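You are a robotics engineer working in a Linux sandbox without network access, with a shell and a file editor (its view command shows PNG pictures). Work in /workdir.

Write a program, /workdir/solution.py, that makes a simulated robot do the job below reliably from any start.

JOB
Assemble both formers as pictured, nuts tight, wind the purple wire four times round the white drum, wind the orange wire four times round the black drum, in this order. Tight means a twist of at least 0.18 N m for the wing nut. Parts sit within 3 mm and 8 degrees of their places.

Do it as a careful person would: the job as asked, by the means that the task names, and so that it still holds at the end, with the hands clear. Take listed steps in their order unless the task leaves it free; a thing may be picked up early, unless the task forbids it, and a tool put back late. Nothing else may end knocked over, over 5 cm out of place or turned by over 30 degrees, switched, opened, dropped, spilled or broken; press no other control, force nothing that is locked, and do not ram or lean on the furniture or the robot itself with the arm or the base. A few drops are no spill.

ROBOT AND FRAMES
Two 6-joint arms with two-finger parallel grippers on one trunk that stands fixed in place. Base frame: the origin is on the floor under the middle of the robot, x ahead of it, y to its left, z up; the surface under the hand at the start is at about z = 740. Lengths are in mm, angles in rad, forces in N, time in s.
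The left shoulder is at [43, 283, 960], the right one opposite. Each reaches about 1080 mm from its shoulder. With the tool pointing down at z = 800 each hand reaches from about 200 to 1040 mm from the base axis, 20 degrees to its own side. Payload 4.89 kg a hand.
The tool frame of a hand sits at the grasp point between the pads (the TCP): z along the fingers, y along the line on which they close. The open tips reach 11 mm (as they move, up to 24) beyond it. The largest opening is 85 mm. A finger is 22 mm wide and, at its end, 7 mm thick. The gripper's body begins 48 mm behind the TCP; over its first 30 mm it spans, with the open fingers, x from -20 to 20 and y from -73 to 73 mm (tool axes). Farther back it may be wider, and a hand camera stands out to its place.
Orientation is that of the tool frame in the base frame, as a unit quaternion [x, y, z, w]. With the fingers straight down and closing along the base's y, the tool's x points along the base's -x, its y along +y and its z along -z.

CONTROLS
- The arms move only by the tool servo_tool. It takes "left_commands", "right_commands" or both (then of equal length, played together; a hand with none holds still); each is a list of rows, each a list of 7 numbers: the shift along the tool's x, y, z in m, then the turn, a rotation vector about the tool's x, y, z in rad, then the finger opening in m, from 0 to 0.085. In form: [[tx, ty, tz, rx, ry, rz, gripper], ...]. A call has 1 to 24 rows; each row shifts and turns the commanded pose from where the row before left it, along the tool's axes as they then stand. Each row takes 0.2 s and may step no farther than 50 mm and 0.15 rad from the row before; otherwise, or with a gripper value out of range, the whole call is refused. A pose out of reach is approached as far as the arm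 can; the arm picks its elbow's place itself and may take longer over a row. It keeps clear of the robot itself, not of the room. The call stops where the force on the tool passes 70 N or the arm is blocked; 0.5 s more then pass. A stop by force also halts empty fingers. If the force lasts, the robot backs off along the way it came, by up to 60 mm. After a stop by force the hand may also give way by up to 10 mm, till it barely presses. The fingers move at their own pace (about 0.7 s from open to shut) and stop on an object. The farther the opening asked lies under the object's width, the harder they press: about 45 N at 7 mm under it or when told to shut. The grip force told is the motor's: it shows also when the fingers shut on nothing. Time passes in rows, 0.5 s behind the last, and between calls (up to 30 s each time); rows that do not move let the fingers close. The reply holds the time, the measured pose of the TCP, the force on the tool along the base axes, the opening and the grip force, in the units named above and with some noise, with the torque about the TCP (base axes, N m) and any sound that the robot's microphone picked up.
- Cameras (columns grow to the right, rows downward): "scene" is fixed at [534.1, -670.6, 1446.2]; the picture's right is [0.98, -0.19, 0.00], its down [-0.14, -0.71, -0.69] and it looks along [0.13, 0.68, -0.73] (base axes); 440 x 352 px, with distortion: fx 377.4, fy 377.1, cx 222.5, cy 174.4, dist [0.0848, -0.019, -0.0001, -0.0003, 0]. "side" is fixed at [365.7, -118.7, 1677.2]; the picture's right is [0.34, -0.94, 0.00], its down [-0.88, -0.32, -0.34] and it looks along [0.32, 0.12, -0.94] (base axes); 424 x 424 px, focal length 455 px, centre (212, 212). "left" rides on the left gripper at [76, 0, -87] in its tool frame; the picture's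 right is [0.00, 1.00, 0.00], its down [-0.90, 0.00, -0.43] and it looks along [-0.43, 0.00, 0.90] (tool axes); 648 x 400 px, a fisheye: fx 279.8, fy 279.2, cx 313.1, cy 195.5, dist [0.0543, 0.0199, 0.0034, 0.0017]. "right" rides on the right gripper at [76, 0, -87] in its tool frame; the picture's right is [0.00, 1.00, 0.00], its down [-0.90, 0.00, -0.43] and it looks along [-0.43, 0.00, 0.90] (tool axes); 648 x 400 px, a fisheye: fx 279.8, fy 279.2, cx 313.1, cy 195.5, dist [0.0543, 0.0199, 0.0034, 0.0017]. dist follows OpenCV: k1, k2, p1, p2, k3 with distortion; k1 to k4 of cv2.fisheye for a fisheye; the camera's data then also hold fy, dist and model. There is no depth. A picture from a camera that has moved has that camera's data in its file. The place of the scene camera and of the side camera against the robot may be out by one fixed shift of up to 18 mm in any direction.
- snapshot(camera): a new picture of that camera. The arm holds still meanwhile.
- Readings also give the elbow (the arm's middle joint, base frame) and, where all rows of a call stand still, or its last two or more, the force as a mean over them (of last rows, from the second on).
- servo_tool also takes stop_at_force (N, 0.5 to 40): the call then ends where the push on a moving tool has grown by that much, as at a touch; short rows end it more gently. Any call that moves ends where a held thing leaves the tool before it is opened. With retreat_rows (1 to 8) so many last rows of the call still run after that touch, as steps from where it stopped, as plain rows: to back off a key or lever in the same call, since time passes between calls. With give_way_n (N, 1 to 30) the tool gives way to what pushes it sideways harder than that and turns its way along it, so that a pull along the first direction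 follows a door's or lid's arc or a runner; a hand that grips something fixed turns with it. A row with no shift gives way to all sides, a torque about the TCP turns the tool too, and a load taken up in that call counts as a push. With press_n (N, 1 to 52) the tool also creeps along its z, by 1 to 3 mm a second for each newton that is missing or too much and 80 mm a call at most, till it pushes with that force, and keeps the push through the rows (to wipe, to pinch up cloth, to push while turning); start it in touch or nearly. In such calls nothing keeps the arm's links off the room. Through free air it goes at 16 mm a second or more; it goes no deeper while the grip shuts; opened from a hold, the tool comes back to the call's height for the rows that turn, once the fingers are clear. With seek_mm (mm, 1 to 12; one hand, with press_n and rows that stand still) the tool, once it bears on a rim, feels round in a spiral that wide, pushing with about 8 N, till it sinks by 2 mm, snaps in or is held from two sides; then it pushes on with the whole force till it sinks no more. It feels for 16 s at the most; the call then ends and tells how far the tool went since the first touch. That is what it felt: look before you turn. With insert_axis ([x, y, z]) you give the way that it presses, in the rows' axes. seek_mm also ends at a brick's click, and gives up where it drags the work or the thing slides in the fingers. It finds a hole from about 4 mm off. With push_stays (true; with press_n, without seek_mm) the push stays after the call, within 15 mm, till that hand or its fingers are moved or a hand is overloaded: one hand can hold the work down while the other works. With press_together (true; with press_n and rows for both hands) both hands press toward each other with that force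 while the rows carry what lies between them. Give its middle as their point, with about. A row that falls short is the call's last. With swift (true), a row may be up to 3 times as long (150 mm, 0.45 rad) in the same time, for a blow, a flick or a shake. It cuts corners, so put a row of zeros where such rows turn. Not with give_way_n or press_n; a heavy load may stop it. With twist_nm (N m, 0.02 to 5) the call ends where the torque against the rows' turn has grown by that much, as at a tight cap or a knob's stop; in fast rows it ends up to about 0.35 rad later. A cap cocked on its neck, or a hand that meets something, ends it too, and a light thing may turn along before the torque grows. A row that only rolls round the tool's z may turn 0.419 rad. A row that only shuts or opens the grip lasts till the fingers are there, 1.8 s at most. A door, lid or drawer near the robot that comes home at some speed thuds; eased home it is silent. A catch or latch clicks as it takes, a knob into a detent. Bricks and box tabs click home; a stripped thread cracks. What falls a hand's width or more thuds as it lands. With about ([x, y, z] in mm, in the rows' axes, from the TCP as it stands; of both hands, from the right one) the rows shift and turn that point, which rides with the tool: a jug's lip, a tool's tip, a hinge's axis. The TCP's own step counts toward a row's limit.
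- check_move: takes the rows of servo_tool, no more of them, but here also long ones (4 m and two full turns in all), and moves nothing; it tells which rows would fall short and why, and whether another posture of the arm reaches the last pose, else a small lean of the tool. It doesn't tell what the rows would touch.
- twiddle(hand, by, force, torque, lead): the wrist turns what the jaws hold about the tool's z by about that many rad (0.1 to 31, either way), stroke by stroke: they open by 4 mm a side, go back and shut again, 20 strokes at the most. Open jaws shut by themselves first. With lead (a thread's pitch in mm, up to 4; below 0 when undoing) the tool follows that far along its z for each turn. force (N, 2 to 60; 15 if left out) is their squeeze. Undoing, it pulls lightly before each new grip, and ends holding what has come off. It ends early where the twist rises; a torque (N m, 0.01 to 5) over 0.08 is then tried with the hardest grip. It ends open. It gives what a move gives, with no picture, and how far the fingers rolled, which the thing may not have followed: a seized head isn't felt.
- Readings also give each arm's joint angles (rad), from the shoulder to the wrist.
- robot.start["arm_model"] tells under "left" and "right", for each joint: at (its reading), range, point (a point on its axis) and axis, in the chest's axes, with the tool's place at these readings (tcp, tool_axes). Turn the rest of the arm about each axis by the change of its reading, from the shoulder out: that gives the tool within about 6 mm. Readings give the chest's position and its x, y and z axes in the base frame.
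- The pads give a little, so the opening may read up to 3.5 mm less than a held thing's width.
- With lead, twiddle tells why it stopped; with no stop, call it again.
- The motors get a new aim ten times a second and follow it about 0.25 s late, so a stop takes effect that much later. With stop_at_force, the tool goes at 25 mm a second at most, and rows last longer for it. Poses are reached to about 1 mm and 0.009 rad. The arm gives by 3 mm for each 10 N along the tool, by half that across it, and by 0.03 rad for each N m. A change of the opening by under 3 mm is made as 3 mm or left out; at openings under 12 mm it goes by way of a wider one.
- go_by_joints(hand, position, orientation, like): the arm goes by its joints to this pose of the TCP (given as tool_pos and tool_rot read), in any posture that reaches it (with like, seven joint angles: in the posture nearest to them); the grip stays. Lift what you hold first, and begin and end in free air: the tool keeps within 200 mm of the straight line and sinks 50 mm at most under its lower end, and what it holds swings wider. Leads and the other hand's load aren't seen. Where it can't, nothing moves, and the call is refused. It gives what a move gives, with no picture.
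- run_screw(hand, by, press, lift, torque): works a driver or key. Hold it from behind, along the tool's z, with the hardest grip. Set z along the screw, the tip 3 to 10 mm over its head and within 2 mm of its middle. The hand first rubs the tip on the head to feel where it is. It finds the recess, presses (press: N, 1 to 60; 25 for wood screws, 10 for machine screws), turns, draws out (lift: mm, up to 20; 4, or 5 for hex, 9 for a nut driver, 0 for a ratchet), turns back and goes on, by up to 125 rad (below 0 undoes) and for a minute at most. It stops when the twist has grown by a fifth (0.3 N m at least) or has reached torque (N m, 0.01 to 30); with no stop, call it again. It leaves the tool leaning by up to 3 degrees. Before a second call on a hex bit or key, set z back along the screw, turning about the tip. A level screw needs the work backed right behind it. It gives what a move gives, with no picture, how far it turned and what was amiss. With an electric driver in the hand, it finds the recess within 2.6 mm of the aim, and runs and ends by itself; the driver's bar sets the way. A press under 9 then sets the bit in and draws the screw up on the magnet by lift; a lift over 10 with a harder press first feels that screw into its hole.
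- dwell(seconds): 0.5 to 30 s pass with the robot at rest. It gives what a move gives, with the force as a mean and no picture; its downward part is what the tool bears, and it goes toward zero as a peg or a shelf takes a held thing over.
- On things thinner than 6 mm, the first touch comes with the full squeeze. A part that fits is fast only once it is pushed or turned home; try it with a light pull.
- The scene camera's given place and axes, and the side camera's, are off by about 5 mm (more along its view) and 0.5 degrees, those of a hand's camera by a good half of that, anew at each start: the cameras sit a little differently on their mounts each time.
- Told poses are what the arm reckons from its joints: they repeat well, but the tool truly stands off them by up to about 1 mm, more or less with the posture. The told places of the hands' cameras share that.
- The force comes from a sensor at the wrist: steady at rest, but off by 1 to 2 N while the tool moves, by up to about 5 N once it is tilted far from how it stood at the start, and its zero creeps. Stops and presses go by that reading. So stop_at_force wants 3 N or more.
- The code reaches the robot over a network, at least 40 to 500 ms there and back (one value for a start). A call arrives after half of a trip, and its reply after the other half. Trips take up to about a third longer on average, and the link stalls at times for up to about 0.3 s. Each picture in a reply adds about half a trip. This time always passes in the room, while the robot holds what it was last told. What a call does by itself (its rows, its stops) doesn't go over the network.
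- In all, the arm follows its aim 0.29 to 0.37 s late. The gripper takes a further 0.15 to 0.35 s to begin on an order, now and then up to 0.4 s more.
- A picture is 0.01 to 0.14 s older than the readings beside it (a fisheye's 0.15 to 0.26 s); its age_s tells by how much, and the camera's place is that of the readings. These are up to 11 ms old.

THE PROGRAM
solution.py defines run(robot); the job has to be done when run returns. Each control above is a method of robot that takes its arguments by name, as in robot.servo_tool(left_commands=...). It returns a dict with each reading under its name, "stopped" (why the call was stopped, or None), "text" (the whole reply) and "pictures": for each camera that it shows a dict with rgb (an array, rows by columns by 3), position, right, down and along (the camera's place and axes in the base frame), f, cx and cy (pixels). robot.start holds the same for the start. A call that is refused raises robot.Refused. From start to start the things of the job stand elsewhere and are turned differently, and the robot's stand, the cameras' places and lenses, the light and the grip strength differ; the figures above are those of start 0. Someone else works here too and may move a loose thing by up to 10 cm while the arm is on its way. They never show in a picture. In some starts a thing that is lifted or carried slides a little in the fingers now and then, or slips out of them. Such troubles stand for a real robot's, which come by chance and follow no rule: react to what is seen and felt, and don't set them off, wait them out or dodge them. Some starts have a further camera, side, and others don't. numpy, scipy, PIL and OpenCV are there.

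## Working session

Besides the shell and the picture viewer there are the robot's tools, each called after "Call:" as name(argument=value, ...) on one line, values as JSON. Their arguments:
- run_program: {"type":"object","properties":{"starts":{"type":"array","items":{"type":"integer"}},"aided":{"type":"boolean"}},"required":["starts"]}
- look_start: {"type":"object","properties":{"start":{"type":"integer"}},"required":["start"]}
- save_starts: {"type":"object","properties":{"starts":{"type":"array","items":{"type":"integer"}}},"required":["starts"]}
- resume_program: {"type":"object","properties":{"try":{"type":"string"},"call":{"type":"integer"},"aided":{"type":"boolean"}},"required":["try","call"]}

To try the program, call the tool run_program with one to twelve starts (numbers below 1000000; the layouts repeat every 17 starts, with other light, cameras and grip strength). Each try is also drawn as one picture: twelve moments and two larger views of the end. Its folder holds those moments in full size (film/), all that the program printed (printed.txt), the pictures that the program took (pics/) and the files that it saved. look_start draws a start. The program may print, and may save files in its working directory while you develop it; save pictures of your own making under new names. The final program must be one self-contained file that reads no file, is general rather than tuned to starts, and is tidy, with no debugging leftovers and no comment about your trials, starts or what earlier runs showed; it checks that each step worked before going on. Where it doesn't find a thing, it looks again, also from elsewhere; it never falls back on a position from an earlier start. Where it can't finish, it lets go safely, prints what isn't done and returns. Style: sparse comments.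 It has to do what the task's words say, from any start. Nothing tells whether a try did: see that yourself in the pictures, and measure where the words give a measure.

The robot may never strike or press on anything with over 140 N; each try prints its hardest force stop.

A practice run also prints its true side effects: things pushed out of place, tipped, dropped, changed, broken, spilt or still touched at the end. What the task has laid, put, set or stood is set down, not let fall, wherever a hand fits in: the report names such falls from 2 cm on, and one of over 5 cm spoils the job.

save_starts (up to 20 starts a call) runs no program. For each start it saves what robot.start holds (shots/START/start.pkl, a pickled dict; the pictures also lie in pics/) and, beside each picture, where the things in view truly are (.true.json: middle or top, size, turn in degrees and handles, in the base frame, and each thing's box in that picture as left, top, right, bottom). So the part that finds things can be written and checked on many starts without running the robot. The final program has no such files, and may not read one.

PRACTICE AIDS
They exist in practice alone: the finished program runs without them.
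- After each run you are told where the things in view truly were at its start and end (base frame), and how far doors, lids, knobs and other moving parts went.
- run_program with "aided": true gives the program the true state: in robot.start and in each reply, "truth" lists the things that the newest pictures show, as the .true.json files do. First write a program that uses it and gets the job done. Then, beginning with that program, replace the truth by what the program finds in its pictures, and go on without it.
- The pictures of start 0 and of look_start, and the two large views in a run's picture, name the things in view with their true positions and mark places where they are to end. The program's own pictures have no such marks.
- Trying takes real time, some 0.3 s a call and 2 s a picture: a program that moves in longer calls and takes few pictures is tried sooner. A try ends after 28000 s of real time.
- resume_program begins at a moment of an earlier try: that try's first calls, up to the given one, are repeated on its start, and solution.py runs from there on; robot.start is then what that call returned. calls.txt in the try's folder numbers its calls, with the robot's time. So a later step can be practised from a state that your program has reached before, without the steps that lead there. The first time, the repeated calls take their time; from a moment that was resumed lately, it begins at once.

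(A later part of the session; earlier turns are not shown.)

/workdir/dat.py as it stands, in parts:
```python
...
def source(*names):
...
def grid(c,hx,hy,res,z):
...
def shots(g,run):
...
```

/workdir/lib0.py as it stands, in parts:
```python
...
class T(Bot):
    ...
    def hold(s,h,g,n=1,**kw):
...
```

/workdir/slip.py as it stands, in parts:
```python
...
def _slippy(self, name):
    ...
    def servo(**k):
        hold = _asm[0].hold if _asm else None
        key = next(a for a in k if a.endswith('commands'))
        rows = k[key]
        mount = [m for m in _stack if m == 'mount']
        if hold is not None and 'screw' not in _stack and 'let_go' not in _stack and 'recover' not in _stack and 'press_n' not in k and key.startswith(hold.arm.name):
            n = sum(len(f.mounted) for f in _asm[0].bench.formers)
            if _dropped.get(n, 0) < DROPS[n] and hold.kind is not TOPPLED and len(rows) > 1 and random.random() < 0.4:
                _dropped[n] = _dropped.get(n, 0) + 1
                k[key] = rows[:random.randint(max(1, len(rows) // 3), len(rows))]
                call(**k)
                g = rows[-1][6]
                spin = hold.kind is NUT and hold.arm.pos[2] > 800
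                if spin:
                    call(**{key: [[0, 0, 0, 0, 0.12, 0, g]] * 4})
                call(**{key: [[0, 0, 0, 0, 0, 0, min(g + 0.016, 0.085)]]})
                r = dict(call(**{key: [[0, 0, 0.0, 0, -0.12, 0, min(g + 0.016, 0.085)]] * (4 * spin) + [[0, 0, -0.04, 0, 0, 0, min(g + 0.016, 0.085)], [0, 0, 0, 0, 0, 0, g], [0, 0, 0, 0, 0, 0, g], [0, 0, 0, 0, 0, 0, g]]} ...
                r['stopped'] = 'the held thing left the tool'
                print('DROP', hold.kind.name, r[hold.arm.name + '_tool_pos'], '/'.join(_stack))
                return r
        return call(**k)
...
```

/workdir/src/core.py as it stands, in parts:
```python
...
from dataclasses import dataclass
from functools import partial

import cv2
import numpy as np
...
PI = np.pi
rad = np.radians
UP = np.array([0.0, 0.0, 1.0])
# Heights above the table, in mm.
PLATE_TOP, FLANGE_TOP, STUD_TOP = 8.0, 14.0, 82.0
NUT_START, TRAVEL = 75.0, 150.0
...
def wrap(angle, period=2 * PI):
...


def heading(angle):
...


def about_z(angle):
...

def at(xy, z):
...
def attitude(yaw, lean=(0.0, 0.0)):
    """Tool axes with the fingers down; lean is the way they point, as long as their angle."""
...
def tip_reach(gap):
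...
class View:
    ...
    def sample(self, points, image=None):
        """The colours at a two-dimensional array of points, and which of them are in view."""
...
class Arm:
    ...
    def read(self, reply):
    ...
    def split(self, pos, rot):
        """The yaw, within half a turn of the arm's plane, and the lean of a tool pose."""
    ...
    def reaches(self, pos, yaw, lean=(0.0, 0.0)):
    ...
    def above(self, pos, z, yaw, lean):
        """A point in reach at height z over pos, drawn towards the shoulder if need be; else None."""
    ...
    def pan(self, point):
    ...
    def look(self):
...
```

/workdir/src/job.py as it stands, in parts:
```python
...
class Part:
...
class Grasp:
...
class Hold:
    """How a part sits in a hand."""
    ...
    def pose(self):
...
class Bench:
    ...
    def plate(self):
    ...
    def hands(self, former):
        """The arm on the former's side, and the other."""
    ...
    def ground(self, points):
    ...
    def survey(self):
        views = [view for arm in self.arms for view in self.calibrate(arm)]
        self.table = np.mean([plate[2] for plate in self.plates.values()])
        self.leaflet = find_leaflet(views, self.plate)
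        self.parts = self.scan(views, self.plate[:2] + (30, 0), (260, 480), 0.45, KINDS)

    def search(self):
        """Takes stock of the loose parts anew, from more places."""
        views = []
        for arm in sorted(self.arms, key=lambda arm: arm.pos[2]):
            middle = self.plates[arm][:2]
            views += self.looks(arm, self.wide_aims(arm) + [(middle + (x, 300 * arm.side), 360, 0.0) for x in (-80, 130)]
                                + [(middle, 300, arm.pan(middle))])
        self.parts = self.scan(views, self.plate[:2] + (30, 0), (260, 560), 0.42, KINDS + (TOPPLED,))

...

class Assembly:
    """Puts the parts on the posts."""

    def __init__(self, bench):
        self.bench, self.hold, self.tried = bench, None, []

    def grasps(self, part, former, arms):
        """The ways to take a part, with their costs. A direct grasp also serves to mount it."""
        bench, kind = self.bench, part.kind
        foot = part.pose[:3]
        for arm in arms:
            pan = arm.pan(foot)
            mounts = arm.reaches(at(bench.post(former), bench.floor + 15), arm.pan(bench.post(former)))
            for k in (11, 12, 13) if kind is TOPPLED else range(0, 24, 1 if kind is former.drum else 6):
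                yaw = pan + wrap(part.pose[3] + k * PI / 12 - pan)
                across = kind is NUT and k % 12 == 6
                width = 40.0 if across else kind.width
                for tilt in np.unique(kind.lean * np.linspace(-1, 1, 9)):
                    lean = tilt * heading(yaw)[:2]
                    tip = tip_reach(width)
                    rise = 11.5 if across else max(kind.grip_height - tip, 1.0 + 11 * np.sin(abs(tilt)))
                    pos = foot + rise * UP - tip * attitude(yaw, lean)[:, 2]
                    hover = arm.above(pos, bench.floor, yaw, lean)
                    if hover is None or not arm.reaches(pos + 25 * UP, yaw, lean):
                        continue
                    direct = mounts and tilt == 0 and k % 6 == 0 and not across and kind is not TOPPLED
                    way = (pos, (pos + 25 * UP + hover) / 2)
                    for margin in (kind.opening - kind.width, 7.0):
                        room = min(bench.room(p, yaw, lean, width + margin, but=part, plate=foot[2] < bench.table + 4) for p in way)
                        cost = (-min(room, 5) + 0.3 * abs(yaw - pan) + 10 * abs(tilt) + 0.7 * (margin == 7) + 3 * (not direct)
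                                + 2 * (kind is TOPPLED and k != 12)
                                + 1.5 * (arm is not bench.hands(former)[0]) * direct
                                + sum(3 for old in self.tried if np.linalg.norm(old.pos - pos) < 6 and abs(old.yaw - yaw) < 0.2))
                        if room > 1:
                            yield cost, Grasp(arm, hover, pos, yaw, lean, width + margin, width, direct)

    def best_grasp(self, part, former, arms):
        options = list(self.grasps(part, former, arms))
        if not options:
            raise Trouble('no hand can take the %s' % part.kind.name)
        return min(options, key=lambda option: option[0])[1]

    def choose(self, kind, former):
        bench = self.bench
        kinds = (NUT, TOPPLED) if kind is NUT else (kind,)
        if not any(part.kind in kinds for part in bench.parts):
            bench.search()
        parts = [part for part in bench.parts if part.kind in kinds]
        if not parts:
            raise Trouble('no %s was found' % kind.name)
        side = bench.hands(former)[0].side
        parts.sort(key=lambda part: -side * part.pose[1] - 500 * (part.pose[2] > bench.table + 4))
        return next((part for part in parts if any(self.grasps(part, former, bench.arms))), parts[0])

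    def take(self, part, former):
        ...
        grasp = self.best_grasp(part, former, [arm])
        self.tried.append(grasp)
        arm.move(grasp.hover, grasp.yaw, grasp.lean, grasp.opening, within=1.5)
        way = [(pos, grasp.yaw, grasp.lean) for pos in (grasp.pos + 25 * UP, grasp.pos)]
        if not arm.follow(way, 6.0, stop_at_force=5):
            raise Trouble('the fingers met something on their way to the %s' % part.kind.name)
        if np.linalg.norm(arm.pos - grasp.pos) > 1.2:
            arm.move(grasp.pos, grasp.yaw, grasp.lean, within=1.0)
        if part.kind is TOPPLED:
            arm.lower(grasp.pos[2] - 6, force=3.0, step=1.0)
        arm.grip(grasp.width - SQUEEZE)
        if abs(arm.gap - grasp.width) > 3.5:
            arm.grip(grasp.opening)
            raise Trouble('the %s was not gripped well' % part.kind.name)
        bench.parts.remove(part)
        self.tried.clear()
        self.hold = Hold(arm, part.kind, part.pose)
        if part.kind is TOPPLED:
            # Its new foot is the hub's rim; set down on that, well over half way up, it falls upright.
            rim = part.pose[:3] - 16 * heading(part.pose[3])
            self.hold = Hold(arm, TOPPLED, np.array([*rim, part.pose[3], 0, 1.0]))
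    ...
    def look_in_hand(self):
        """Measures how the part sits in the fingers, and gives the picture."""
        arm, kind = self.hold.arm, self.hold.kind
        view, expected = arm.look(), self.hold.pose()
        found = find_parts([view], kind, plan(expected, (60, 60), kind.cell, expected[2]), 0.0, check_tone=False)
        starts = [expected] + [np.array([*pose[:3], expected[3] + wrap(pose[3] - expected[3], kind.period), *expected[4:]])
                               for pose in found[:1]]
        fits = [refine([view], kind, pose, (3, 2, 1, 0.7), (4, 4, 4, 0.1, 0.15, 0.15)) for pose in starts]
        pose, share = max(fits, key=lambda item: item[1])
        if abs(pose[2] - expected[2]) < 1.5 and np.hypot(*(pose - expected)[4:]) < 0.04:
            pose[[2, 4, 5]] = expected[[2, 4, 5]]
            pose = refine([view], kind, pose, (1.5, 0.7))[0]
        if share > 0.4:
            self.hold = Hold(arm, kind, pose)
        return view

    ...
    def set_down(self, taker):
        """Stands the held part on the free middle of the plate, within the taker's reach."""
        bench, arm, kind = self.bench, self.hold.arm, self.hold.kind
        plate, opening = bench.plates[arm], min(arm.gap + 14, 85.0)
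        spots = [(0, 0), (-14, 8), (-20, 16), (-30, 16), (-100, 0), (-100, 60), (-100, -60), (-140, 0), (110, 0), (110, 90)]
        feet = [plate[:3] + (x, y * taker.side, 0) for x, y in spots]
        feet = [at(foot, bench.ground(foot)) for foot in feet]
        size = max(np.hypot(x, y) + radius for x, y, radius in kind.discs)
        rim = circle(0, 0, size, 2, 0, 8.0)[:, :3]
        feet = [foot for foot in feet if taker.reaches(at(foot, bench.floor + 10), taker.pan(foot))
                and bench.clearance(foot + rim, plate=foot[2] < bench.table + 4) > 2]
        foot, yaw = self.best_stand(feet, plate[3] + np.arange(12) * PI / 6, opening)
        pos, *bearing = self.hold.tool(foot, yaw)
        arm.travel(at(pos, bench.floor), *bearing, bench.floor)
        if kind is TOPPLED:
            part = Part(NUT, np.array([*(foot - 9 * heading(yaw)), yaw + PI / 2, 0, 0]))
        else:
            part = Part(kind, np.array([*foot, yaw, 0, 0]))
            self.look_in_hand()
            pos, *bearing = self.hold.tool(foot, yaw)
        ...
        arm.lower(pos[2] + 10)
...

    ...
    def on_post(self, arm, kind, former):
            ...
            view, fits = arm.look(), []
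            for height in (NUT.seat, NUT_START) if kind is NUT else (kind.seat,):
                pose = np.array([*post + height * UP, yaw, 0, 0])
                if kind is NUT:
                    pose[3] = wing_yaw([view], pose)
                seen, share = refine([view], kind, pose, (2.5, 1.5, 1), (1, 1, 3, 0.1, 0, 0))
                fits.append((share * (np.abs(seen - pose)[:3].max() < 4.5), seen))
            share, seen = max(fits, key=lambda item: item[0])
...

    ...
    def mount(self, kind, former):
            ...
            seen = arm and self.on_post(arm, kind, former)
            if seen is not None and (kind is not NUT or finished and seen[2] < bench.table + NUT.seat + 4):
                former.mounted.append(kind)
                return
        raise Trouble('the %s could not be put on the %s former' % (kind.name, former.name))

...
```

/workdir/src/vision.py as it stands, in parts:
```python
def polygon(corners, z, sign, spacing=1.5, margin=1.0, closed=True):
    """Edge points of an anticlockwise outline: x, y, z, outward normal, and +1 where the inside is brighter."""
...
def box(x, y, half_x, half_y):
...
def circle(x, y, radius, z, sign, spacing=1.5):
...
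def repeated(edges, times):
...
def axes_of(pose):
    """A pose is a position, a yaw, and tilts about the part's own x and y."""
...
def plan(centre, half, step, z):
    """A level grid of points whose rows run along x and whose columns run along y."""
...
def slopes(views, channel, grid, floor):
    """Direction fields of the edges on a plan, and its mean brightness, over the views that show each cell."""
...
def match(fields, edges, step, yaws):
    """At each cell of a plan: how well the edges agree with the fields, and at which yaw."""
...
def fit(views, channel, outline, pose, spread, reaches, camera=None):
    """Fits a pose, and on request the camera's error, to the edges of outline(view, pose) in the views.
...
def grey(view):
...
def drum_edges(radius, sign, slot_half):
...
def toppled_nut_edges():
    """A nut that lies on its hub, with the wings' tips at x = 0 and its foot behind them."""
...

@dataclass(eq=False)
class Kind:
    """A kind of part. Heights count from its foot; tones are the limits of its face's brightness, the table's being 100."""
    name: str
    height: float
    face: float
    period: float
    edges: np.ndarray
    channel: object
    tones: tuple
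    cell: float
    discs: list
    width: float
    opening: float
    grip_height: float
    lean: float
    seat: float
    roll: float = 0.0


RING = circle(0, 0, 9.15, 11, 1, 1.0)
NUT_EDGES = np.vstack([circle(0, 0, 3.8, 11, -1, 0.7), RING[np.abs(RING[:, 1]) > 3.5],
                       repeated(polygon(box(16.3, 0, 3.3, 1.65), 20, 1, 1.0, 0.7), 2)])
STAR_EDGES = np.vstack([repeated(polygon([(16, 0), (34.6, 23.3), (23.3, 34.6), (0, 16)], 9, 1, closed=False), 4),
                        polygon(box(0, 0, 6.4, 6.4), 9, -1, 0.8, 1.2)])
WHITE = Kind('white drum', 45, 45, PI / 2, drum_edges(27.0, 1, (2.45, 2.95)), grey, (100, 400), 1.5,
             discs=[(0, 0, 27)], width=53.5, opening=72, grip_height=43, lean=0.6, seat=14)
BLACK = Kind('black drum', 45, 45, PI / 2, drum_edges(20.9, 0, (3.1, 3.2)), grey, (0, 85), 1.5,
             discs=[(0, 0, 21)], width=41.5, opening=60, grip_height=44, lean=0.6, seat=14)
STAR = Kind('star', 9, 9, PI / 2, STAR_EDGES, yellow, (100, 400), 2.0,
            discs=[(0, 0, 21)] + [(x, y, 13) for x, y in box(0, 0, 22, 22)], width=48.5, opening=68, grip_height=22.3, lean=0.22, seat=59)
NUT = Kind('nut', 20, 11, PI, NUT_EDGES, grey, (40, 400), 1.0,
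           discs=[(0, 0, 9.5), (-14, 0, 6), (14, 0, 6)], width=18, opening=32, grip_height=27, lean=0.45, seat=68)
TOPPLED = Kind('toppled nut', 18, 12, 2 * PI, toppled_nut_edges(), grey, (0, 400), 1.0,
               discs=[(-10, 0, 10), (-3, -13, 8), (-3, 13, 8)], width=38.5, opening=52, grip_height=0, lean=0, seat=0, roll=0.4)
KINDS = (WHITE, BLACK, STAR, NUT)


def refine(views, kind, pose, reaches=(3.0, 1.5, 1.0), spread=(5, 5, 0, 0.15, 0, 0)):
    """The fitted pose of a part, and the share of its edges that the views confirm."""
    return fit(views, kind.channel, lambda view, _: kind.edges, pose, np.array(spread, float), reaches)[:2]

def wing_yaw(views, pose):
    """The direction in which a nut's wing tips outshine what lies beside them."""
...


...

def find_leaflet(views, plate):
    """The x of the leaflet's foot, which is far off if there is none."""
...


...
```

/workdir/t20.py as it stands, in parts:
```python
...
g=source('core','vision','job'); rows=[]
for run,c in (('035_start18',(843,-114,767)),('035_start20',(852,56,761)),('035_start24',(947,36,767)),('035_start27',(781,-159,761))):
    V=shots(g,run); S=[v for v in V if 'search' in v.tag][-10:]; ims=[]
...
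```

View /workdir/v/a.png

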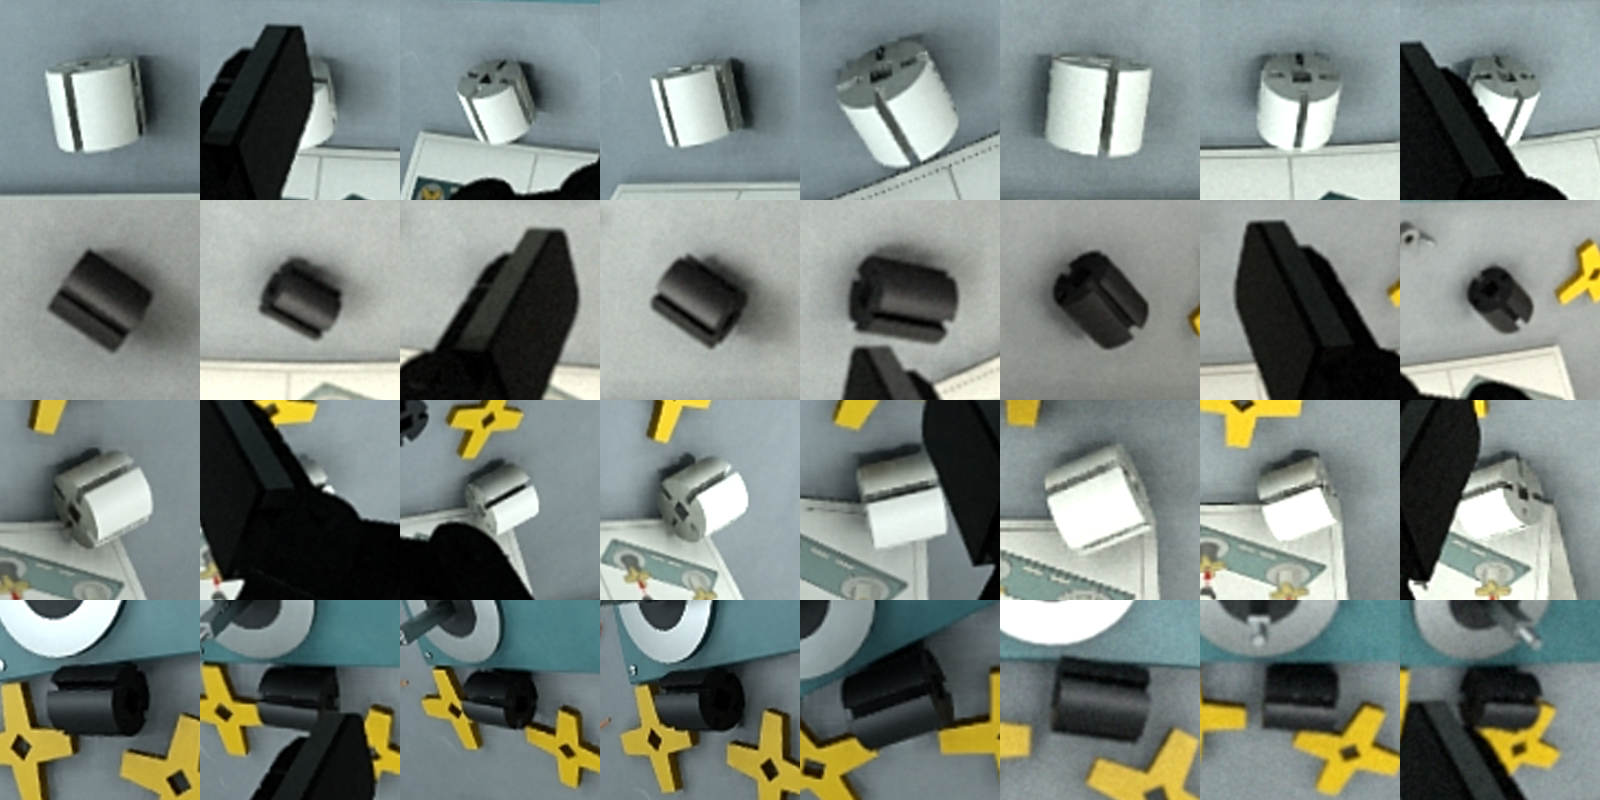

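```bash
cd /workdir && cp -r src src_before_lying && python - <<'E'
import re
s=open('src/vision.py').read()
s=s.replace('''    seat: float
    roll: float = 0.0
''','''    seat: float = 0.0
    upright: 'Kind' = None

    @property
    def sort(self):
        return self.upright or self
''')
s=s.replace('''TOPPLED = Kind('toppled nut', 18, 12, 2 * PI, toppled_nut_edges(), grey, (0, 400), 1.0,
               discs=[(-10, 0, 10), (-3, -13, 8), (-3, 13, 8)], width=38.5, opening=52, grip_height=0, lean=0, seat=0, roll=0.4)
KINDS = (WHITE, BLACK, STAR, NUT)
''','''LYING_NUT = Kind('toppled nut', 18, 12, 2 * PI, toppled_nut_edges(), grey, (0, 400), 1.0,
                 discs=[(-10, 0, 10), (-3, -13, 8), (-3, 13, 8)], width=38.5, opening=52, grip_height=0, lean=0, upright=NUT)
LYING_WHITE = Kind('toppled white drum', 54, 45, PI, None, grey, (115, 400), 3.0,
                   discs=[(0, 0, 35)], width=53.5, opening=72, grip_height=40, lean=0.6, upright=WHITE)
LYING_BLACK = Kind('toppled black drum', 42, 30, PI, None, grey, (0, 75), 3.0,
                   discs=[(0, 0, 31)], width=41.5, opening=60, grip_height=36, lean=0.6, upright=BLACK)
STANDING, LYING = (WHITE, BLACK, STAR, NUT), (LYING_WHITE, LYING_BLACK, LYING_NUT)
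''')
s=s.replace('''def wing_yaw(views, pose):''','''def lying_drum_edges(kind, view, pose):
    """The outline of a drum on its side, cast from the camera on the level of its axis. A white one's ends are dull."""
    radius, eye = kind.height / 2, (view.place - pose[:3]) @ axes_of(pose)
    rims = []
    for end in (1, -1):
        sweep = -1 if kind is LYING_BLACK and end * eye[0] > 22.5 else 1
        angles = np.arctan2(eye[1], eye[2] - radius) + end * np.linspace(-1.45, 1.45, 15)
        rims.append(np.column_stack([np.full(15, 22.5 * end), radius * np.sin(angles), radius * (1 + np.cos(angles))]))
        if sweep < 0:
            rims[-1][:, 1:] = [0, 2 * radius] - rims[-1][::-1, 1:]
    rims = np.vstack(rims)
    cast = eye[:2] + (rims[:, :2] - eye[:2]) * (eye[2] - radius) / (eye[2] - rims[:, 2:])
    return polygon(cast, radius, 1 if kind is LYING_WHITE else -1, 2.0, 1.0)


def find_lying_drums(views, kind, grid, least):
    tone = cv2.blur(slopes(views, grey, grid + kind.face * UP, 1.0)[4], (11, 11))
    score = ((kind.tones[0] < tone) & (tone < kind.tones[1])) * np.abs(tone - 100)
    contrast = np.abs(tone - cv2.blur(tone, (31, 31))) * (score > 0)
    peaks = np.argwhere((contrast > 8) & (contrast == ndimage.maximum_filter(contrast, 11)))
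    found = []
    for cell in sorted(map(tuple, peaks), key=lambda c: -contrast[c])[:12]:
        near = [view for view in views if view.sample(grid[cell][None, None] + kind.face * UP)[1].all()]
        fits = [fit(near, grey, partial(lying_drum_edges, kind), np.array([*grid[cell], yaw, 0, 0]),
                    np.array([15, 15, 0, 0.5, 0, 0]), (10, 6, 3, 2)) for yaw in np.arange(6) * PI / 6 if near]
        found += [(share, pose) for pose, share, _ in fits if share >= least]
    return sorted(found, key=lambda item: -item[0])


def wing_yaw(views, pose):''')
open('src/vision.py','w').write(s)
E
cat > t21.py <<'E'
from dat import *
import time
np.set_printoptions(precision=2,suppress=True)
g=source('core','vision')
for run,c,k in (('035_start18',(843,-114,767),'LYING_WHITE'),('035_start20',(852,56,761),'LYING_BLACK'),('035_start24',(947,36,767),'LYING_WHITE'),('035_start27',(781,-159,761),'LYING_BLACK')):
    V=shots(g,run); S=[v for v in V if 'search' in v.tag][-10:]; kind=g[k]; c=np.array(c)
    mid=np.mean(S[0].post,0)
    def rep(name,views,grid):
        t=time.time(); F=g['find_lying_drums'](views,kind,grid,0.0); out=[]
        for s,p in F:
            if all(np.linalg.norm((p-q)[:2])>20 for _,q in out): out.append((s,p))
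        print(run,name,'%.1fs'%(time.time()-t),' | '.join('%.2f %s %.0f'%(s,(p[:2]-c[:2]).round(0),np.degrees(p[3])%180) for s,p in out[:3]))
    rep('all',S,g['plan'](mid[:2]+(30,0),(260,560),3.0,740))
    for i,v in enumerate(S):
        if v.sample(c[None,None].astype(float))[1].all(): rep(i,[v],g['plan'](c,(135,135),3.0,740))
E
python t21.py
```

```text
035_start18 all 23.5s 0.82 [ 1. -1.] 179 | 0.22 [ 71. -67.] 90 | 0.20 [-174.  -67.] 90
035_start18 0 4.5s 0.43 [-107.  -49.] 178 | 0.37 [-0. 13.] 4 | 0.37 [-112.  -79.] 167
035_start18 2 0.9s 0.80 [ 1. -3.] 179 | 0.42 [ 74. -96.] 139
035_start18 3 3.1s 0.76 [ 2. -2.] 1 | 0.42 [133. 142.] 151 | 0.35 [133. -11.] 134
035_start18 4 1.5s 0.29 [7. 4.] 92 | 0.28 [59. 34.] 171 | 0.28 [  62. -101.] 152
035_start18 5 2.5s 0.91 [ 1. -1.] 180 | 0.41 [-105.  -57.] 180 | 0.40 [-105.  -93.] 0
035_start18 6 1.6s 0.86 [ 1. -1.] 179 | 0.36 [88. 91.] 65 | 0.34 [157.  25.] 92
035_start18 8 1.4s 0.62 [-105. -116.] 180 | 0.41 [ -1. -17.] 174 | 0.32 [88. 86.] 93
035_start18 9 3.0s 0.92 [ 2. -1.] 179 | 0.35 [127.  10.] 147 | 0.29 [117. 141.] 56
035_start20 all 14.8s 0.92 [1. 1.] 53 | 0.34 [ 145. -239.] 91 | 0.33 [-366.  373.] 90
035_start20 0 2.0s 0.94 [1. 1.] 53 | 0.32 [-105.   73.] 178 | 0.19 [-124.   93.] 155
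035_start20 1 1.5s 0.60 [-10.   4.] 96 | 0.37 [ 130. -135.] 81 | 0.31 [-130.   72.] 1
035_start20 3 3.6s 0.55 [-1.  8.] 78 | 0.42 [-141.   40.] 171 | 0.32 [-24. 134.] 82
035_start20 4 3.3s 0.46 [-6. -5.] 161 | 0.40 [ 129. -134.] 81 | 0.39 [94. 53.] 90
035_start20 5 1.7s 0.56 [-4. -6.] 54 | 0.28 [-15.  94.] 143 | 0.26 [ 143. -129.] 95
035_start20 7 2.1s 0.50 [-10. -13.] 52 | 0.32 [ 10. -26.] 8 | 0.30 [-122. -100.] 90
035_start20 8 1.0s 0.50 [ -6. -21.] 148 | 0.26 [131. -81.] 144
035_start20 9 0.9s 0.63 [-4. -6.] 54 | 0.19 [-102.  143.] 66
035_start24 all 21.4s 0.74 [0. 1.] 118 | 0.37 [-363.  380.] 176 | 0.24 [-363.  417.] 90
035_start24 0 2.5s 0.62 [-1.  1.] 122 | 0.32 [ 79. -67.] 107 | 0.28 [136.  82.] 97
035_start24 2 0.4s 0.55 [1. 3.] 126
035_start24 3 3.6s 0.72 [-1.  2.] 119 | 0.35 [ 87. -68.] 89 | 0.34 [86. -5.] 4
035_start24 4 1.3s 0.90 [1. 1.] 120 | 0.38 [ 86. -93.] 69 | 0.18 [   4. -109.] 157
035_start24 5 3.4s 0.83 [1. 1.] 117 | 0.46 [132.  23.] 95 | 0.44 [ 100. -150.] 166
035_start24 6 4.4s 0.80 [-0.  0.] 116 | 0.50 [ 47. -79.] 91 | 0.42 [138.  33.] 105
035_start24 7 1.8s 0.67 [-2. -1.] 112 | 0.40 [92.  7.] 86 | 0.32 [133. -52.] 101
035_start24 8 2.1s 0.75 [-0.  0.] 116 | 0.48 [ 148. -138.] 147 | 0.38 [ 108. -113.] 146
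035_start24 9 2.2s 0.86 [-0.  1.] 117 | 0.34 [139.   2.] 141 | 0.31 [100.  27.] 92
035_start27 all 13.9s 0.73 [ 0. -0.] 84 | 0.35 [-295.  537.] 90 | 0.33 [216. -75.] 92
035_start27 0 1.5s 0.52 [ 1. 21.] 89 | 0.33 [-77. -20.] 151 | 0.17 [-92. 120.] 92
035_start27 2 3.4s 0.44 [-89.   5.] 32 | 0.40 [84. 70.] 154 | 0.39 [65. 90.] 62
035_start27 3 2.4s 0.56 [ 1. 34.] 91 | 0.44 [-30. -14.] 173 | 0.40 [ 36. -15.] 163
035_start27 4 4.0s 0.35 [-87.  47.] 180 | 0.33 [-16.   6.] 126 | 0.30 [ -59. -139.] 151
035_start27 5 2.0s 0.89 [-0. -0.] 85 | 0.32 [-71. -26.] 114 | 0.26 [-88. 118.] 173
035_start27 6 1.1s 0.57 [-20.  -0.] 87 | 0.34 [-84. -27.] 74
035_start27 7 3.4s 0.55 [-5. -4.] 70 | 0.37 [-89. -31.] 10 | 0.36 [-120.  128.] 90
035_start27 8 1.1s 0.43 [ -5. -19.] 177 | 0.30 [-74. -41.] 92
035_start27 9 2.1s 0.45 [-10.   4.] 35 | 0.31 [-86.  44.] 6 | 0.24 [-78. -27.] 156
```

```bash
cd /workdir && python - <<'E'
s=open('src/vision.py').read()
a=s.index('@dataclass(eq=False)\nclass Kind:'); b=s.index('def find_leaflet')
s=s[:a]+'''@dataclass(eq=False)
class Kind:
    """A kind of part. Heights count from its foot, and tones limit its face's brightness, the table's being 100.

    A hand may take it turned by the turns (in steps of 15 degrees), tilted along its x and heeled along its y."""
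    name: str
    height: float
    face: float
    period: float
    edges: np.ndarray
    channel: object
    tones: tuple
    cell: float
    discs: list
    width: float
    opening: float
    grip_height: float
    turns: range
    tilts: np.ndarray
    heels: tuple = (0.0,)
    seat: float = 0.0
    upright: 'Kind' = None

    @property
    def sort(self):
        return self.upright or self


RING = circle(0, 0, 9.15, 11, 1, 1.0)
NUT_EDGES = np.vstack([circle(0, 0, 3.8, 11, -1, 0.7), RING[np.abs(RING[:, 1]) > 3.5],
                       repeated(polygon(box(16.3, 0, 3.3, 1.65), 20, 1, 1.0, 0.7), 2)])
STAR_EDGES = np.vstack([repeated(polygon([(16, 0), (34.6, 23.3), (23.3, 34.6), (0, 16)], 9, 1, closed=False), 4),
                        polygon(box(0, 0, 6.4, 6.4), 9, -1, 0.8, 1.2)])
STEPS, HEELS = np.linspace(-1, 1, 9), (-0.35, -0.18, 0.0, 0.18, 0.35)
WHITE = Kind('white drum', 45, 45, PI / 2, drum_edges(27.0, 1, (2.45, 2.95)), grey, (100, 400), 1.5,
             discs=[(0, 0, 27)], width=53.5, opening=72, grip_height=43, turns=range(24), tilts=0.6 * STEPS, seat=14)
BLACK = Kind('black drum', 45, 45, PI / 2, drum_edges(20.9, 0, (3.1, 3.2)), grey, (0, 85), 1.5,
             discs=[(0, 0, 21)], width=41.5, opening=60, grip_height=44, turns=range(24), tilts=0.6 * STEPS, seat=14)
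STAR = Kind('star', 9, 9, PI / 2, STAR_EDGES, yellow, (100, 400), 2.0,
            discs=[(0, 0, 21)] + [(x, y, 13) for x, y in box(0, 0, 22, 22)],
            width=48.5, opening=68, grip_height=22.3, turns=range(0, 24, 6), tilts=0.22 * STEPS, seat=59)
NUT = Kind('nut', 20, 11, PI, NUT_EDGES, grey, (40, 400), 1.0, discs=[(0, 0, 9.5), (-14, 0, 6), (14, 0, 6)],
           width=18, opening=32, grip_height=27, turns=range(0, 24, 6), tilts=0.45 * STEPS, seat=68)
LYING_WHITE = Kind('toppled white drum', 54, 45, PI, None, grey, (115, 400), 3.0, discs=[(0, 0, 35)], width=53.5,
                   opening=72, grip_height=40, turns=range(0, 24, 12), tilts=0.6 * STEPS[4:], heels=HEELS, upright=WHITE)
LYING_BLACK = Kind('toppled black drum', 42, 30, PI, None, grey, (0, 75), 3.0, discs=[(0, 0, 31)], width=41.5,
                   opening=60, grip_height=36, turns=range(0, 24, 12), tilts=0.6 * STEPS[4:], heels=HEELS, upright=BLACK)
LYING_NUT = Kind('toppled nut', 18, 12, 2 * PI, toppled_nut_edges(), grey, (0, 400), 1.0,
                 discs=[(-10, 0, 10), (-3, -13, 8), (-3, 13, 8)],
                 width=38.5, opening=52, grip_height=0, turns=range(11, 14), tilts=0.3 * STEPS[4:], upright=NUT)
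STANDING, LYING = (WHITE, BLACK, STAR, NUT), (LYING_WHITE, LYING_BLACK, LYING_NUT)


def lying_drum_edges(kind, view, pose):
    """The outline of a drum on its side, cast from the camera on the level of its axis. A white one's ends are dull."""
    radius, eye = kind.height / 2, (view.place - pose[:3]) @ axes_of(pose)
    rims = []
    for end in (1, -1):
        angles = np.arctan2(eye[1], eye[2] - radius) + end * np.linspace(-1.45, 1.45, 15)
        if kind is LYING_BLACK and end * eye[0] > 22.5:
            angles = angles[::-1] + PI
        rims += [(22.5 * end, radius * np.sin(angle), radius * (1 + np.cos(angle))) for angle in angles]
    rims = np.array(rims)
    cast = eye[:2] + (rims[:, :2] - eye[:2]) * (eye[2] - radius) / (eye[2] - rims[:, 2:])
    return polygon(cast, radius, 1 if kind is LYING_WHITE else -1, 2.0, 1.0)


def refine(views, kind, pose, reaches=(3.0, 1.5, 1.0), spread=(5, 5, 0, 0.15, 0, 0)):
    """The fitted pose of a part, and the share of its edges that the views confirm."""
    outline = partial(lying_drum_edges, kind) if kind.edges is None else lambda view, _: kind.edges
    return fit(views, kind.channel, outline, pose, np.array(spread, float), reaches)[:2]


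def showing(views, point):
    return [view for view in views if view.sample(point[None, None])[1].all()]


def wing_yaw(views, pose):
    """The direction in which a nut's wing tips outshine what lies beside them."""
    yaws = np.arange(0, PI, rad(2))
    spots = np.array([(s * x, y, 20.0) for y in (0, -3.6, 3.6) for s in (-1, 1) for x in (14.5, 16.5, 18.5)])
    grid = np.array([pose[:3] + spots @ about_z(yaw).T for yaw in yaws])
    contrast = 0 * yaws
    for view in views:
        values, seen = view.sample(grid, grey(view))
        values = np.log(values.clip(0) + 10).reshape(-1, 3, 2, 3).mean(3)
        contrast += ((values[:, 0] - values[:, 1:].max(1)) * seen.reshape(-1, 3, 2, 3)[:, 0].all(2)).mean(1)
    return yaws[contrast.argmax()]


def peaks(score, least, apart, most):
    cells = np.argwhere((score > least) & (score == ndimage.maximum_filter(score, apart)))
    return sorted(map(tuple, cells), key=lambda cell: -score[cell])[:most]


def find_parts(views, kind, grid, least, check_tone=True, tilted=False):
    """The merits and poses of the places on a plan at which at least that share of a part's edges is confirmed."""
    if kind.edges is None:
        return find_lying_drums(views, kind, grid, least + 0.08)
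    fields = slopes(views, lambda view: np.log(kind.channel(view).clip(0) + 10), grid + kind.face * UP, 0.025 * kind.cell)
    if kind is NUT:
        score, turn = match(fields, np.vstack([circle(0, 0, 3.8, 0, -1, 0.7), RING]), kind.cell, [0.0])
    else:
        score, turn = match(fields, kind.edges, kind.cell, np.arange(0, kind.period, rad(6)))
    if check_tone:
        ring = np.hypot(*np.meshgrid(*[np.arange(-12, 13) * kind.cell] * 2)) - (6.5 if kind is NUT else 11)
        ring = (np.abs(ring) < 1.5).astype(np.float32)
        tone = np.exp(cv2.filter2D(fields[4], -1, ring / ring.sum())) - 10
        score *= (kind.tones[0] < tone) & (tone < kind.tones[1])
    found = []
    for cell in peaks(score, 0.16 if tilted else 0.24, int(30 / kind.cell), 7):
        pose = np.array([*grid[cell], turn[cell], 0, 0])
        near = showing(views, pose[:3] + kind.face * UP)
        if not near:
            continue
        if kind is NUT:
            pose[3] = wing_yaw(near, pose)
        pose, share = refine(near, kind, pose, spread=(5, 5, 0, 0.15, 0.4 * (kind is LYING_NUT), 0))
        if kind is LYING_NUT:
            pose[:2] += 9 * axes_of(pose)[:2, 2]
            pose[4] = 0
        elif tilted and len(near) > 2:
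            other, its_share = refine(near, kind, pose, (5, 4, 3, 1.5, 1), (6, 6, 8, 0.15, 0.25, 0.25))
            if its_share > max(share, least) + 0.1:
                pose, share = other, its_share
        if share >= least:
            found.append((share * score[cell], pose))
    return found


def find_lying_drums(views, kind, grid, least):
    tone = cv2.blur(slopes(views, grey, grid + kind.face * UP, 1.0)[4], (11, 11))
    contrast = np.abs(tone - cv2.blur(tone, (31, 31))) * (kind.tones[0] < tone) * (tone < kind.tones[1])
    found = []
    for cell in peaks(contrast, 8, 11, 12):
        near = showing(views, grid[cell] + kind.face * UP)
        for yaw in np.arange(6) * PI / 6 if near else ():
            pose, share = refine(near, kind, np.array([*grid[cell], yaw, 0, 0]), (10, 6, 3, 2), (15, 15, 0, 0.5, 0, 0))
            if share >= least:
                found.append((0.6 * share, pose))
    return found


'''+s[b:]
open('src/vision.py','w').write(s)

s=open('src/core.py').read()
s=s.replace("PLATE_TOP, FLANGE_TOP, STUD_TOP = 8.0, 14.0, 82.0","PLATE_TOP, FLANGE_TOP, SHOULDER, STUD_TOP = 8.0, 14.0, 68.0, 82.0")
s=s.replace("from functools import partial\n","from functools import partial\nfrom itertools import product\n")
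open('src/core.py','w').write(s)

s=open('src/job.py').read()
def rep(a,b,n=1):
    global s
    assert s.count(a)>=1,a
    s=s.replace(a,b)
rep("(260, 480), 0.45, KINDS)","(260, 480), 0.45)")
a=s.index("        self.parts = self.scan(views, self.plate[:2] + (30, 0), (260, 560)"); b=s.index('class Assembly:')
s=s[:a]+'''        self.parts = self.scan(views, self.plate[:2] + (30, 0), (260, 560), 0.42, fallen=True)

    def scan(self, views, centre, half, least, fallen=False):
        """The loose parts that the views show; with fallen, also those that lie tilted, toppled or on a star."""
        parts = []
        for sort in STANDING:
            missing = sum(sort in (former.drum, STAR, NUT) and sort not in former.mounted for former in self.formers)
            found = []
            for kind in (kind for kind in STANDING + LYING * fallen if missing and kind.sort is sort):
                grids = [plan(centre, half, kind.cell, self.table)]
                grids[0][..., 2] = self.ground(grids[0])
                if fallen and sort is NUT:
                    grids += [plan(self.post(former), (65, 65), kind.cell, self.table + NUT.seat) for former in self.formers]
                found += [(merit, Part(kind, pose)) for grid in grids
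                          for merit, pose in find_parts(views, kind, grid, least, tilted=fallen)]
            for _, part in sorted(found, key=lambda item: -item[0]):
                taken = [self.post(former) for former in self.formers] + [other.pose[:3] for other in parts]
                if missing and min(np.linalg.norm((part.pose[:3] - place)[:2]) for place in taken) > 14:
                    parts.append(part)
                    missing -= 1
        return parts

    def look_closely(self, arm, part):
        """Updates the part and its neighbours from one picture; False if the part is not in it."""
        view = arm.look()
        fresh, stale = self.scan([view], part.pose, (135, 135), 0.62), list(self.parts)
        if part.kind.upright or part.pose[2] > self.ground(part.pose[:3]) + 1.5 or part.pose[4:].any():
            pose, share = refine([view], part.kind, part.pose, (4, 2.5, 1.5))
            if share > 0.4:
                part.pose = pose
                return True
        pairs = [(np.linalg.norm((new.pose - old.pose)[:2]), new, old) for new in fresh for old in stale if new.kind is old.kind]
        for distance, new, old in sorted(pairs, key=lambda pair: pair[0]):
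            if distance < 130 and new in fresh and old in stale:
                old.pose = new.pose
                fresh.remove(new)
                stale.remove(old)
        self.parts += fresh
        return part not in stale


'''+s[b:]
a=s.index("        bench, kind = self.bench, part.kind\n        foot = part.pose[:3]"); b=s.index('    def best_grasp')
s=s[:a]+'''        bench, kind = self.bench, part.kind
        foot, axes = part.pose[:3], axes_of(part.pose)
        askew = np.hypot(*part.pose[4:]) > 0.04
        for arm, k, tilt, heel in product(arms, kind.turns, kind.tilts, kind.heels):
            across = kind is NUT and k % 12 == 6
            width = 40.0 if across else kind.width
            tip = tip_reach(width)
            rise = 11.5 if across else max(kind.grip_height - tip, 1.0 + 2 * askew + 11 * np.sin(abs(tilt)))
            rot = axes @ about_z(k * PI / 12) @ attitude(0.0, (tilt, heel))
            pos = foot + rise * axes[:, 2] - tip * rot[:, 2]
            yaw, lean = arm.split(pos, rot)
            hover = arm.above(pos, bench.floor, yaw, lean)
            if hover is None or not arm.reaches(pos + 25 * UP, yaw, lean):
                continue
            post = bench.post(former)
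            direct = (tilt == 0 and k % 6 == 0 and not (across or askew or kind.upright)
                      and arm.reaches(at(post, bench.floor + 15), arm.pan(post)))
            cost = 0.3 * abs(yaw - arm.pan(foot)) + (1.5 * (arm is not bench.hands(former)[0]) if direct else 3)
            cost += 2 * (k % 12 > 0) + 10 * abs(heel) + 4 * abs(tilt - 0.01 * kind.grip_height) if kind.upright else 10 * abs(tilt)
            cost += sum(3 for old in self.tried if np.linalg.norm(old.pos - pos) < 6 and abs(old.yaw - yaw) < 0.2)
            for opening, extra in ((width + kind.opening - kind.width, 0.0), (width + 7, 0.7)):
                room = min(bench.room(p, yaw, lean, opening, but=part, plate=foot[2] < bench.table + 7)
                           for p in (pos, (pos + 25 * UP + hover) / 2))
                if room > 0.8:
                    yield cost + extra - min(room, 5), Grasp(arm, hover, pos, yaw, lean, opening, width, direct)

'''+s[b:]
rep('''        kinds = (NUT, TOPPLED) if kind is NUT else (kind,)
        if not any(part.kind in kinds for part in bench.parts):
            bench.search()
        parts = [part for part in bench.parts if part.kind in kinds]
''','''        if not any(part.kind.sort is kind for part in bench.parts):
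            bench.search()
        parts = [part for part in bench.parts if part.kind.sort is kind]
''')
rep("        if part.kind is TOPPLED:\n            arm.lower","        if part.kind is LYING_NUT:\n            arm.lower")
rep('''        if part.kind is TOPPLED:
            # Its new foot is the hub's rim; set down on that, well over half way up, it falls upright.
            rim = part.pose[:3] - 16 * heading(part.pose[3])
            self.hold = Hold(arm, TOPPLED, np.array([*rim, part.pose[3], 0, 1.0]))
''','''        if part.kind.upright:
            # Its new foot is its rim; set down on that, well over half way up, it falls upright.
            axis = grasp.yaw + PI + wrap(part.pose[3] - grasp.yaw, PI)
            rim = part.pose[:3] - (16 if part.kind is LYING_NUT else 22.5) * heading(axis)
            self.hold = Hold(arm, part.kind, np.array([*rim, axis, 0, 1.0 - 0.5 * grasp.lean @ heading(axis)[:2]]))
''')
rep('''        found = find_parts([view], kind, plan(expected, (60, 60), kind.cell, expected[2]), 0.0, check_tone=False)
        starts = [expected] + [np.array([*pose[:3], expected[3] + wrap(pose[3] - expected[3], kind.period), *expected[4:]])
                               for pose in found[:1]]
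''','''        found = find_parts([view], kind, plan(expected, (60, 60), kind.cell, expected[2]), 0.0, check_tone=False)
        starts = [expected] + [np.array([*pose[:3], expected[3] + wrap(pose[3] - expected[3], kind.period), *expected[4:]])
                               for _, pose in sorted(found, key=lambda item: -item[0])[:1]]
''')
rep('''        if kind is TOPPLED:
            part = Part(NUT, np.array([*(foot - 9 * heading(yaw)), yaw + PI / 2, 0, 0]))
''','''        if kind.upright:
            part = Part(kind.upright, np.array([*(foot - kind.height / 2 * heading(yaw)), yaw + PI / 2, 0, 0]))
''')
rep('''            for height in (NUT.seat, NUT_START) if kind is NUT else (kind.seat,):
''','''            for height in (kind.seat, NUT_START if kind is NUT else SHOULDER):
''')
rep('''                seen, share = refine([view], kind, pose, (2.5, 1.5, 1), (1, 1, 3, 0.1, 0, 0))
''','''                slack = 0.1 * (height > kind.seat and kind is not NUT)
                seen, share = refine([view], kind, pose, (2.5 + 20 * slack, 1.5, 1), (1 + 20 * slack, 1 + 20 * slack, 3, 0.1, slack, slack))
''')
rep('''            if seen is not None and (kind is not NUT or finished and seen[2] < bench.table + NUT.seat + 4):
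                former.mounted.append(kind)
                return
''','''            if seen is not None and seen[2] < bench.table + kind.seat + 4.5 and (finished or kind is not NUT):
                former.mounted.append(kind)
                return
            if seen is not None and kind is not NUT:
                bench.parts.append(Part(kind, seen))
                seen = None
''')
open('src/job.py','w').write(s)
s=open('slip.py').read()
s=s.replace("hold.kind is not TOPPLED","not hold.kind.upright")
s=s.replace("spin = hold.kind is NUT and hold.arm.pos[2] > 800","spin = hold.kind is NUT and hold.arm.pos[2] > 800 and random.random() < 0.5")
open('slip.py','w').write(s)
E
grep -n 'TOPPLED\|KINDS' src/*.py t10.py; cat t10.py
```

```text
from dat import *
g=source('core','vision','job'); globals().update({k:v for k,v in g.items() if not k.startswith('__')})
LAY=pickle.load(open('layouts.pkl','rb'))
st=pickle.load(open('shots/0/start.pkl','rb'))
robot=types.SimpleNamespace(start=st)
K={'white drum':WHITE,'black drum':BLACK,'keeper star':STAR,'wing nut':NUT}
for n in sorted(LAY):
    pl,lf,T=LAY[n]; b=Bench(robot); b.plates={a:pl for a in b.arms}; b.leaflet=pl[0]+230
    b.parts=[Part(K[t['name']],np.array([*t['centre'][:2],740,rad(t['yaw']),0,0])) for t in T if t["name"] in K]
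    A=Assembly(b); line='%2d (%d,%d)'%(n,pl[0],pl[1])
    for kinds in ((WHITE, BLACK), (STAR, STAR), (NUT, NUT)):
        for kind,f in zip(kinds,b.formers):
            for it in range(3):
                p=A.choose(kind,f)
                try: gr=A.best_grasp(p,f,b.arms)
                except Trouble as e: line+=' NONE %s'%np.round(p.pose[:2]); b.parts.remove(p); break
                room=b.room(gr.pos,gr.yaw,gr.lean,gr.opening,but=p,plate=p.pose[2]<744)
                line+=' %s%s%s'%('| '+kind.name[0] if it==0 else '>',gr.arm.name[0].upper(),'' if gr.direct else '~%.0f'%np.degrees(np.linalg.norm(gr.lean)))+('x' if gr.width==40 else '')+('(%.0f)'%room if room<6 else '')
                b.parts.remove(p)
                if gr.direct: break
                arm=gr.arm; arm.pos=gr.pos; arm.rot=attitude(gr.yaw,gr.lean); A.hold=Hold(arm,kind,p.pose)
                class Stop(Exception): pass
                bs=A.best_stand
                def spy(*a,**k):
                    r=bs(*a,**k); raise Stop(r)
                A.best_stand=spy; arm.gap=gr.width
                try: A.set_down(b.hands(f)[0])
                except Stop as e:
                    foot,yaw=e.args[0]; b.parts.append(Part(kind,np.array([*foot,yaw,0,0]))); line+='@%d,%d'%tuple((foot-pl[:3])[:2].round())
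                del A.best_stand
            f.mounted.append(kind)
    print(line)
```

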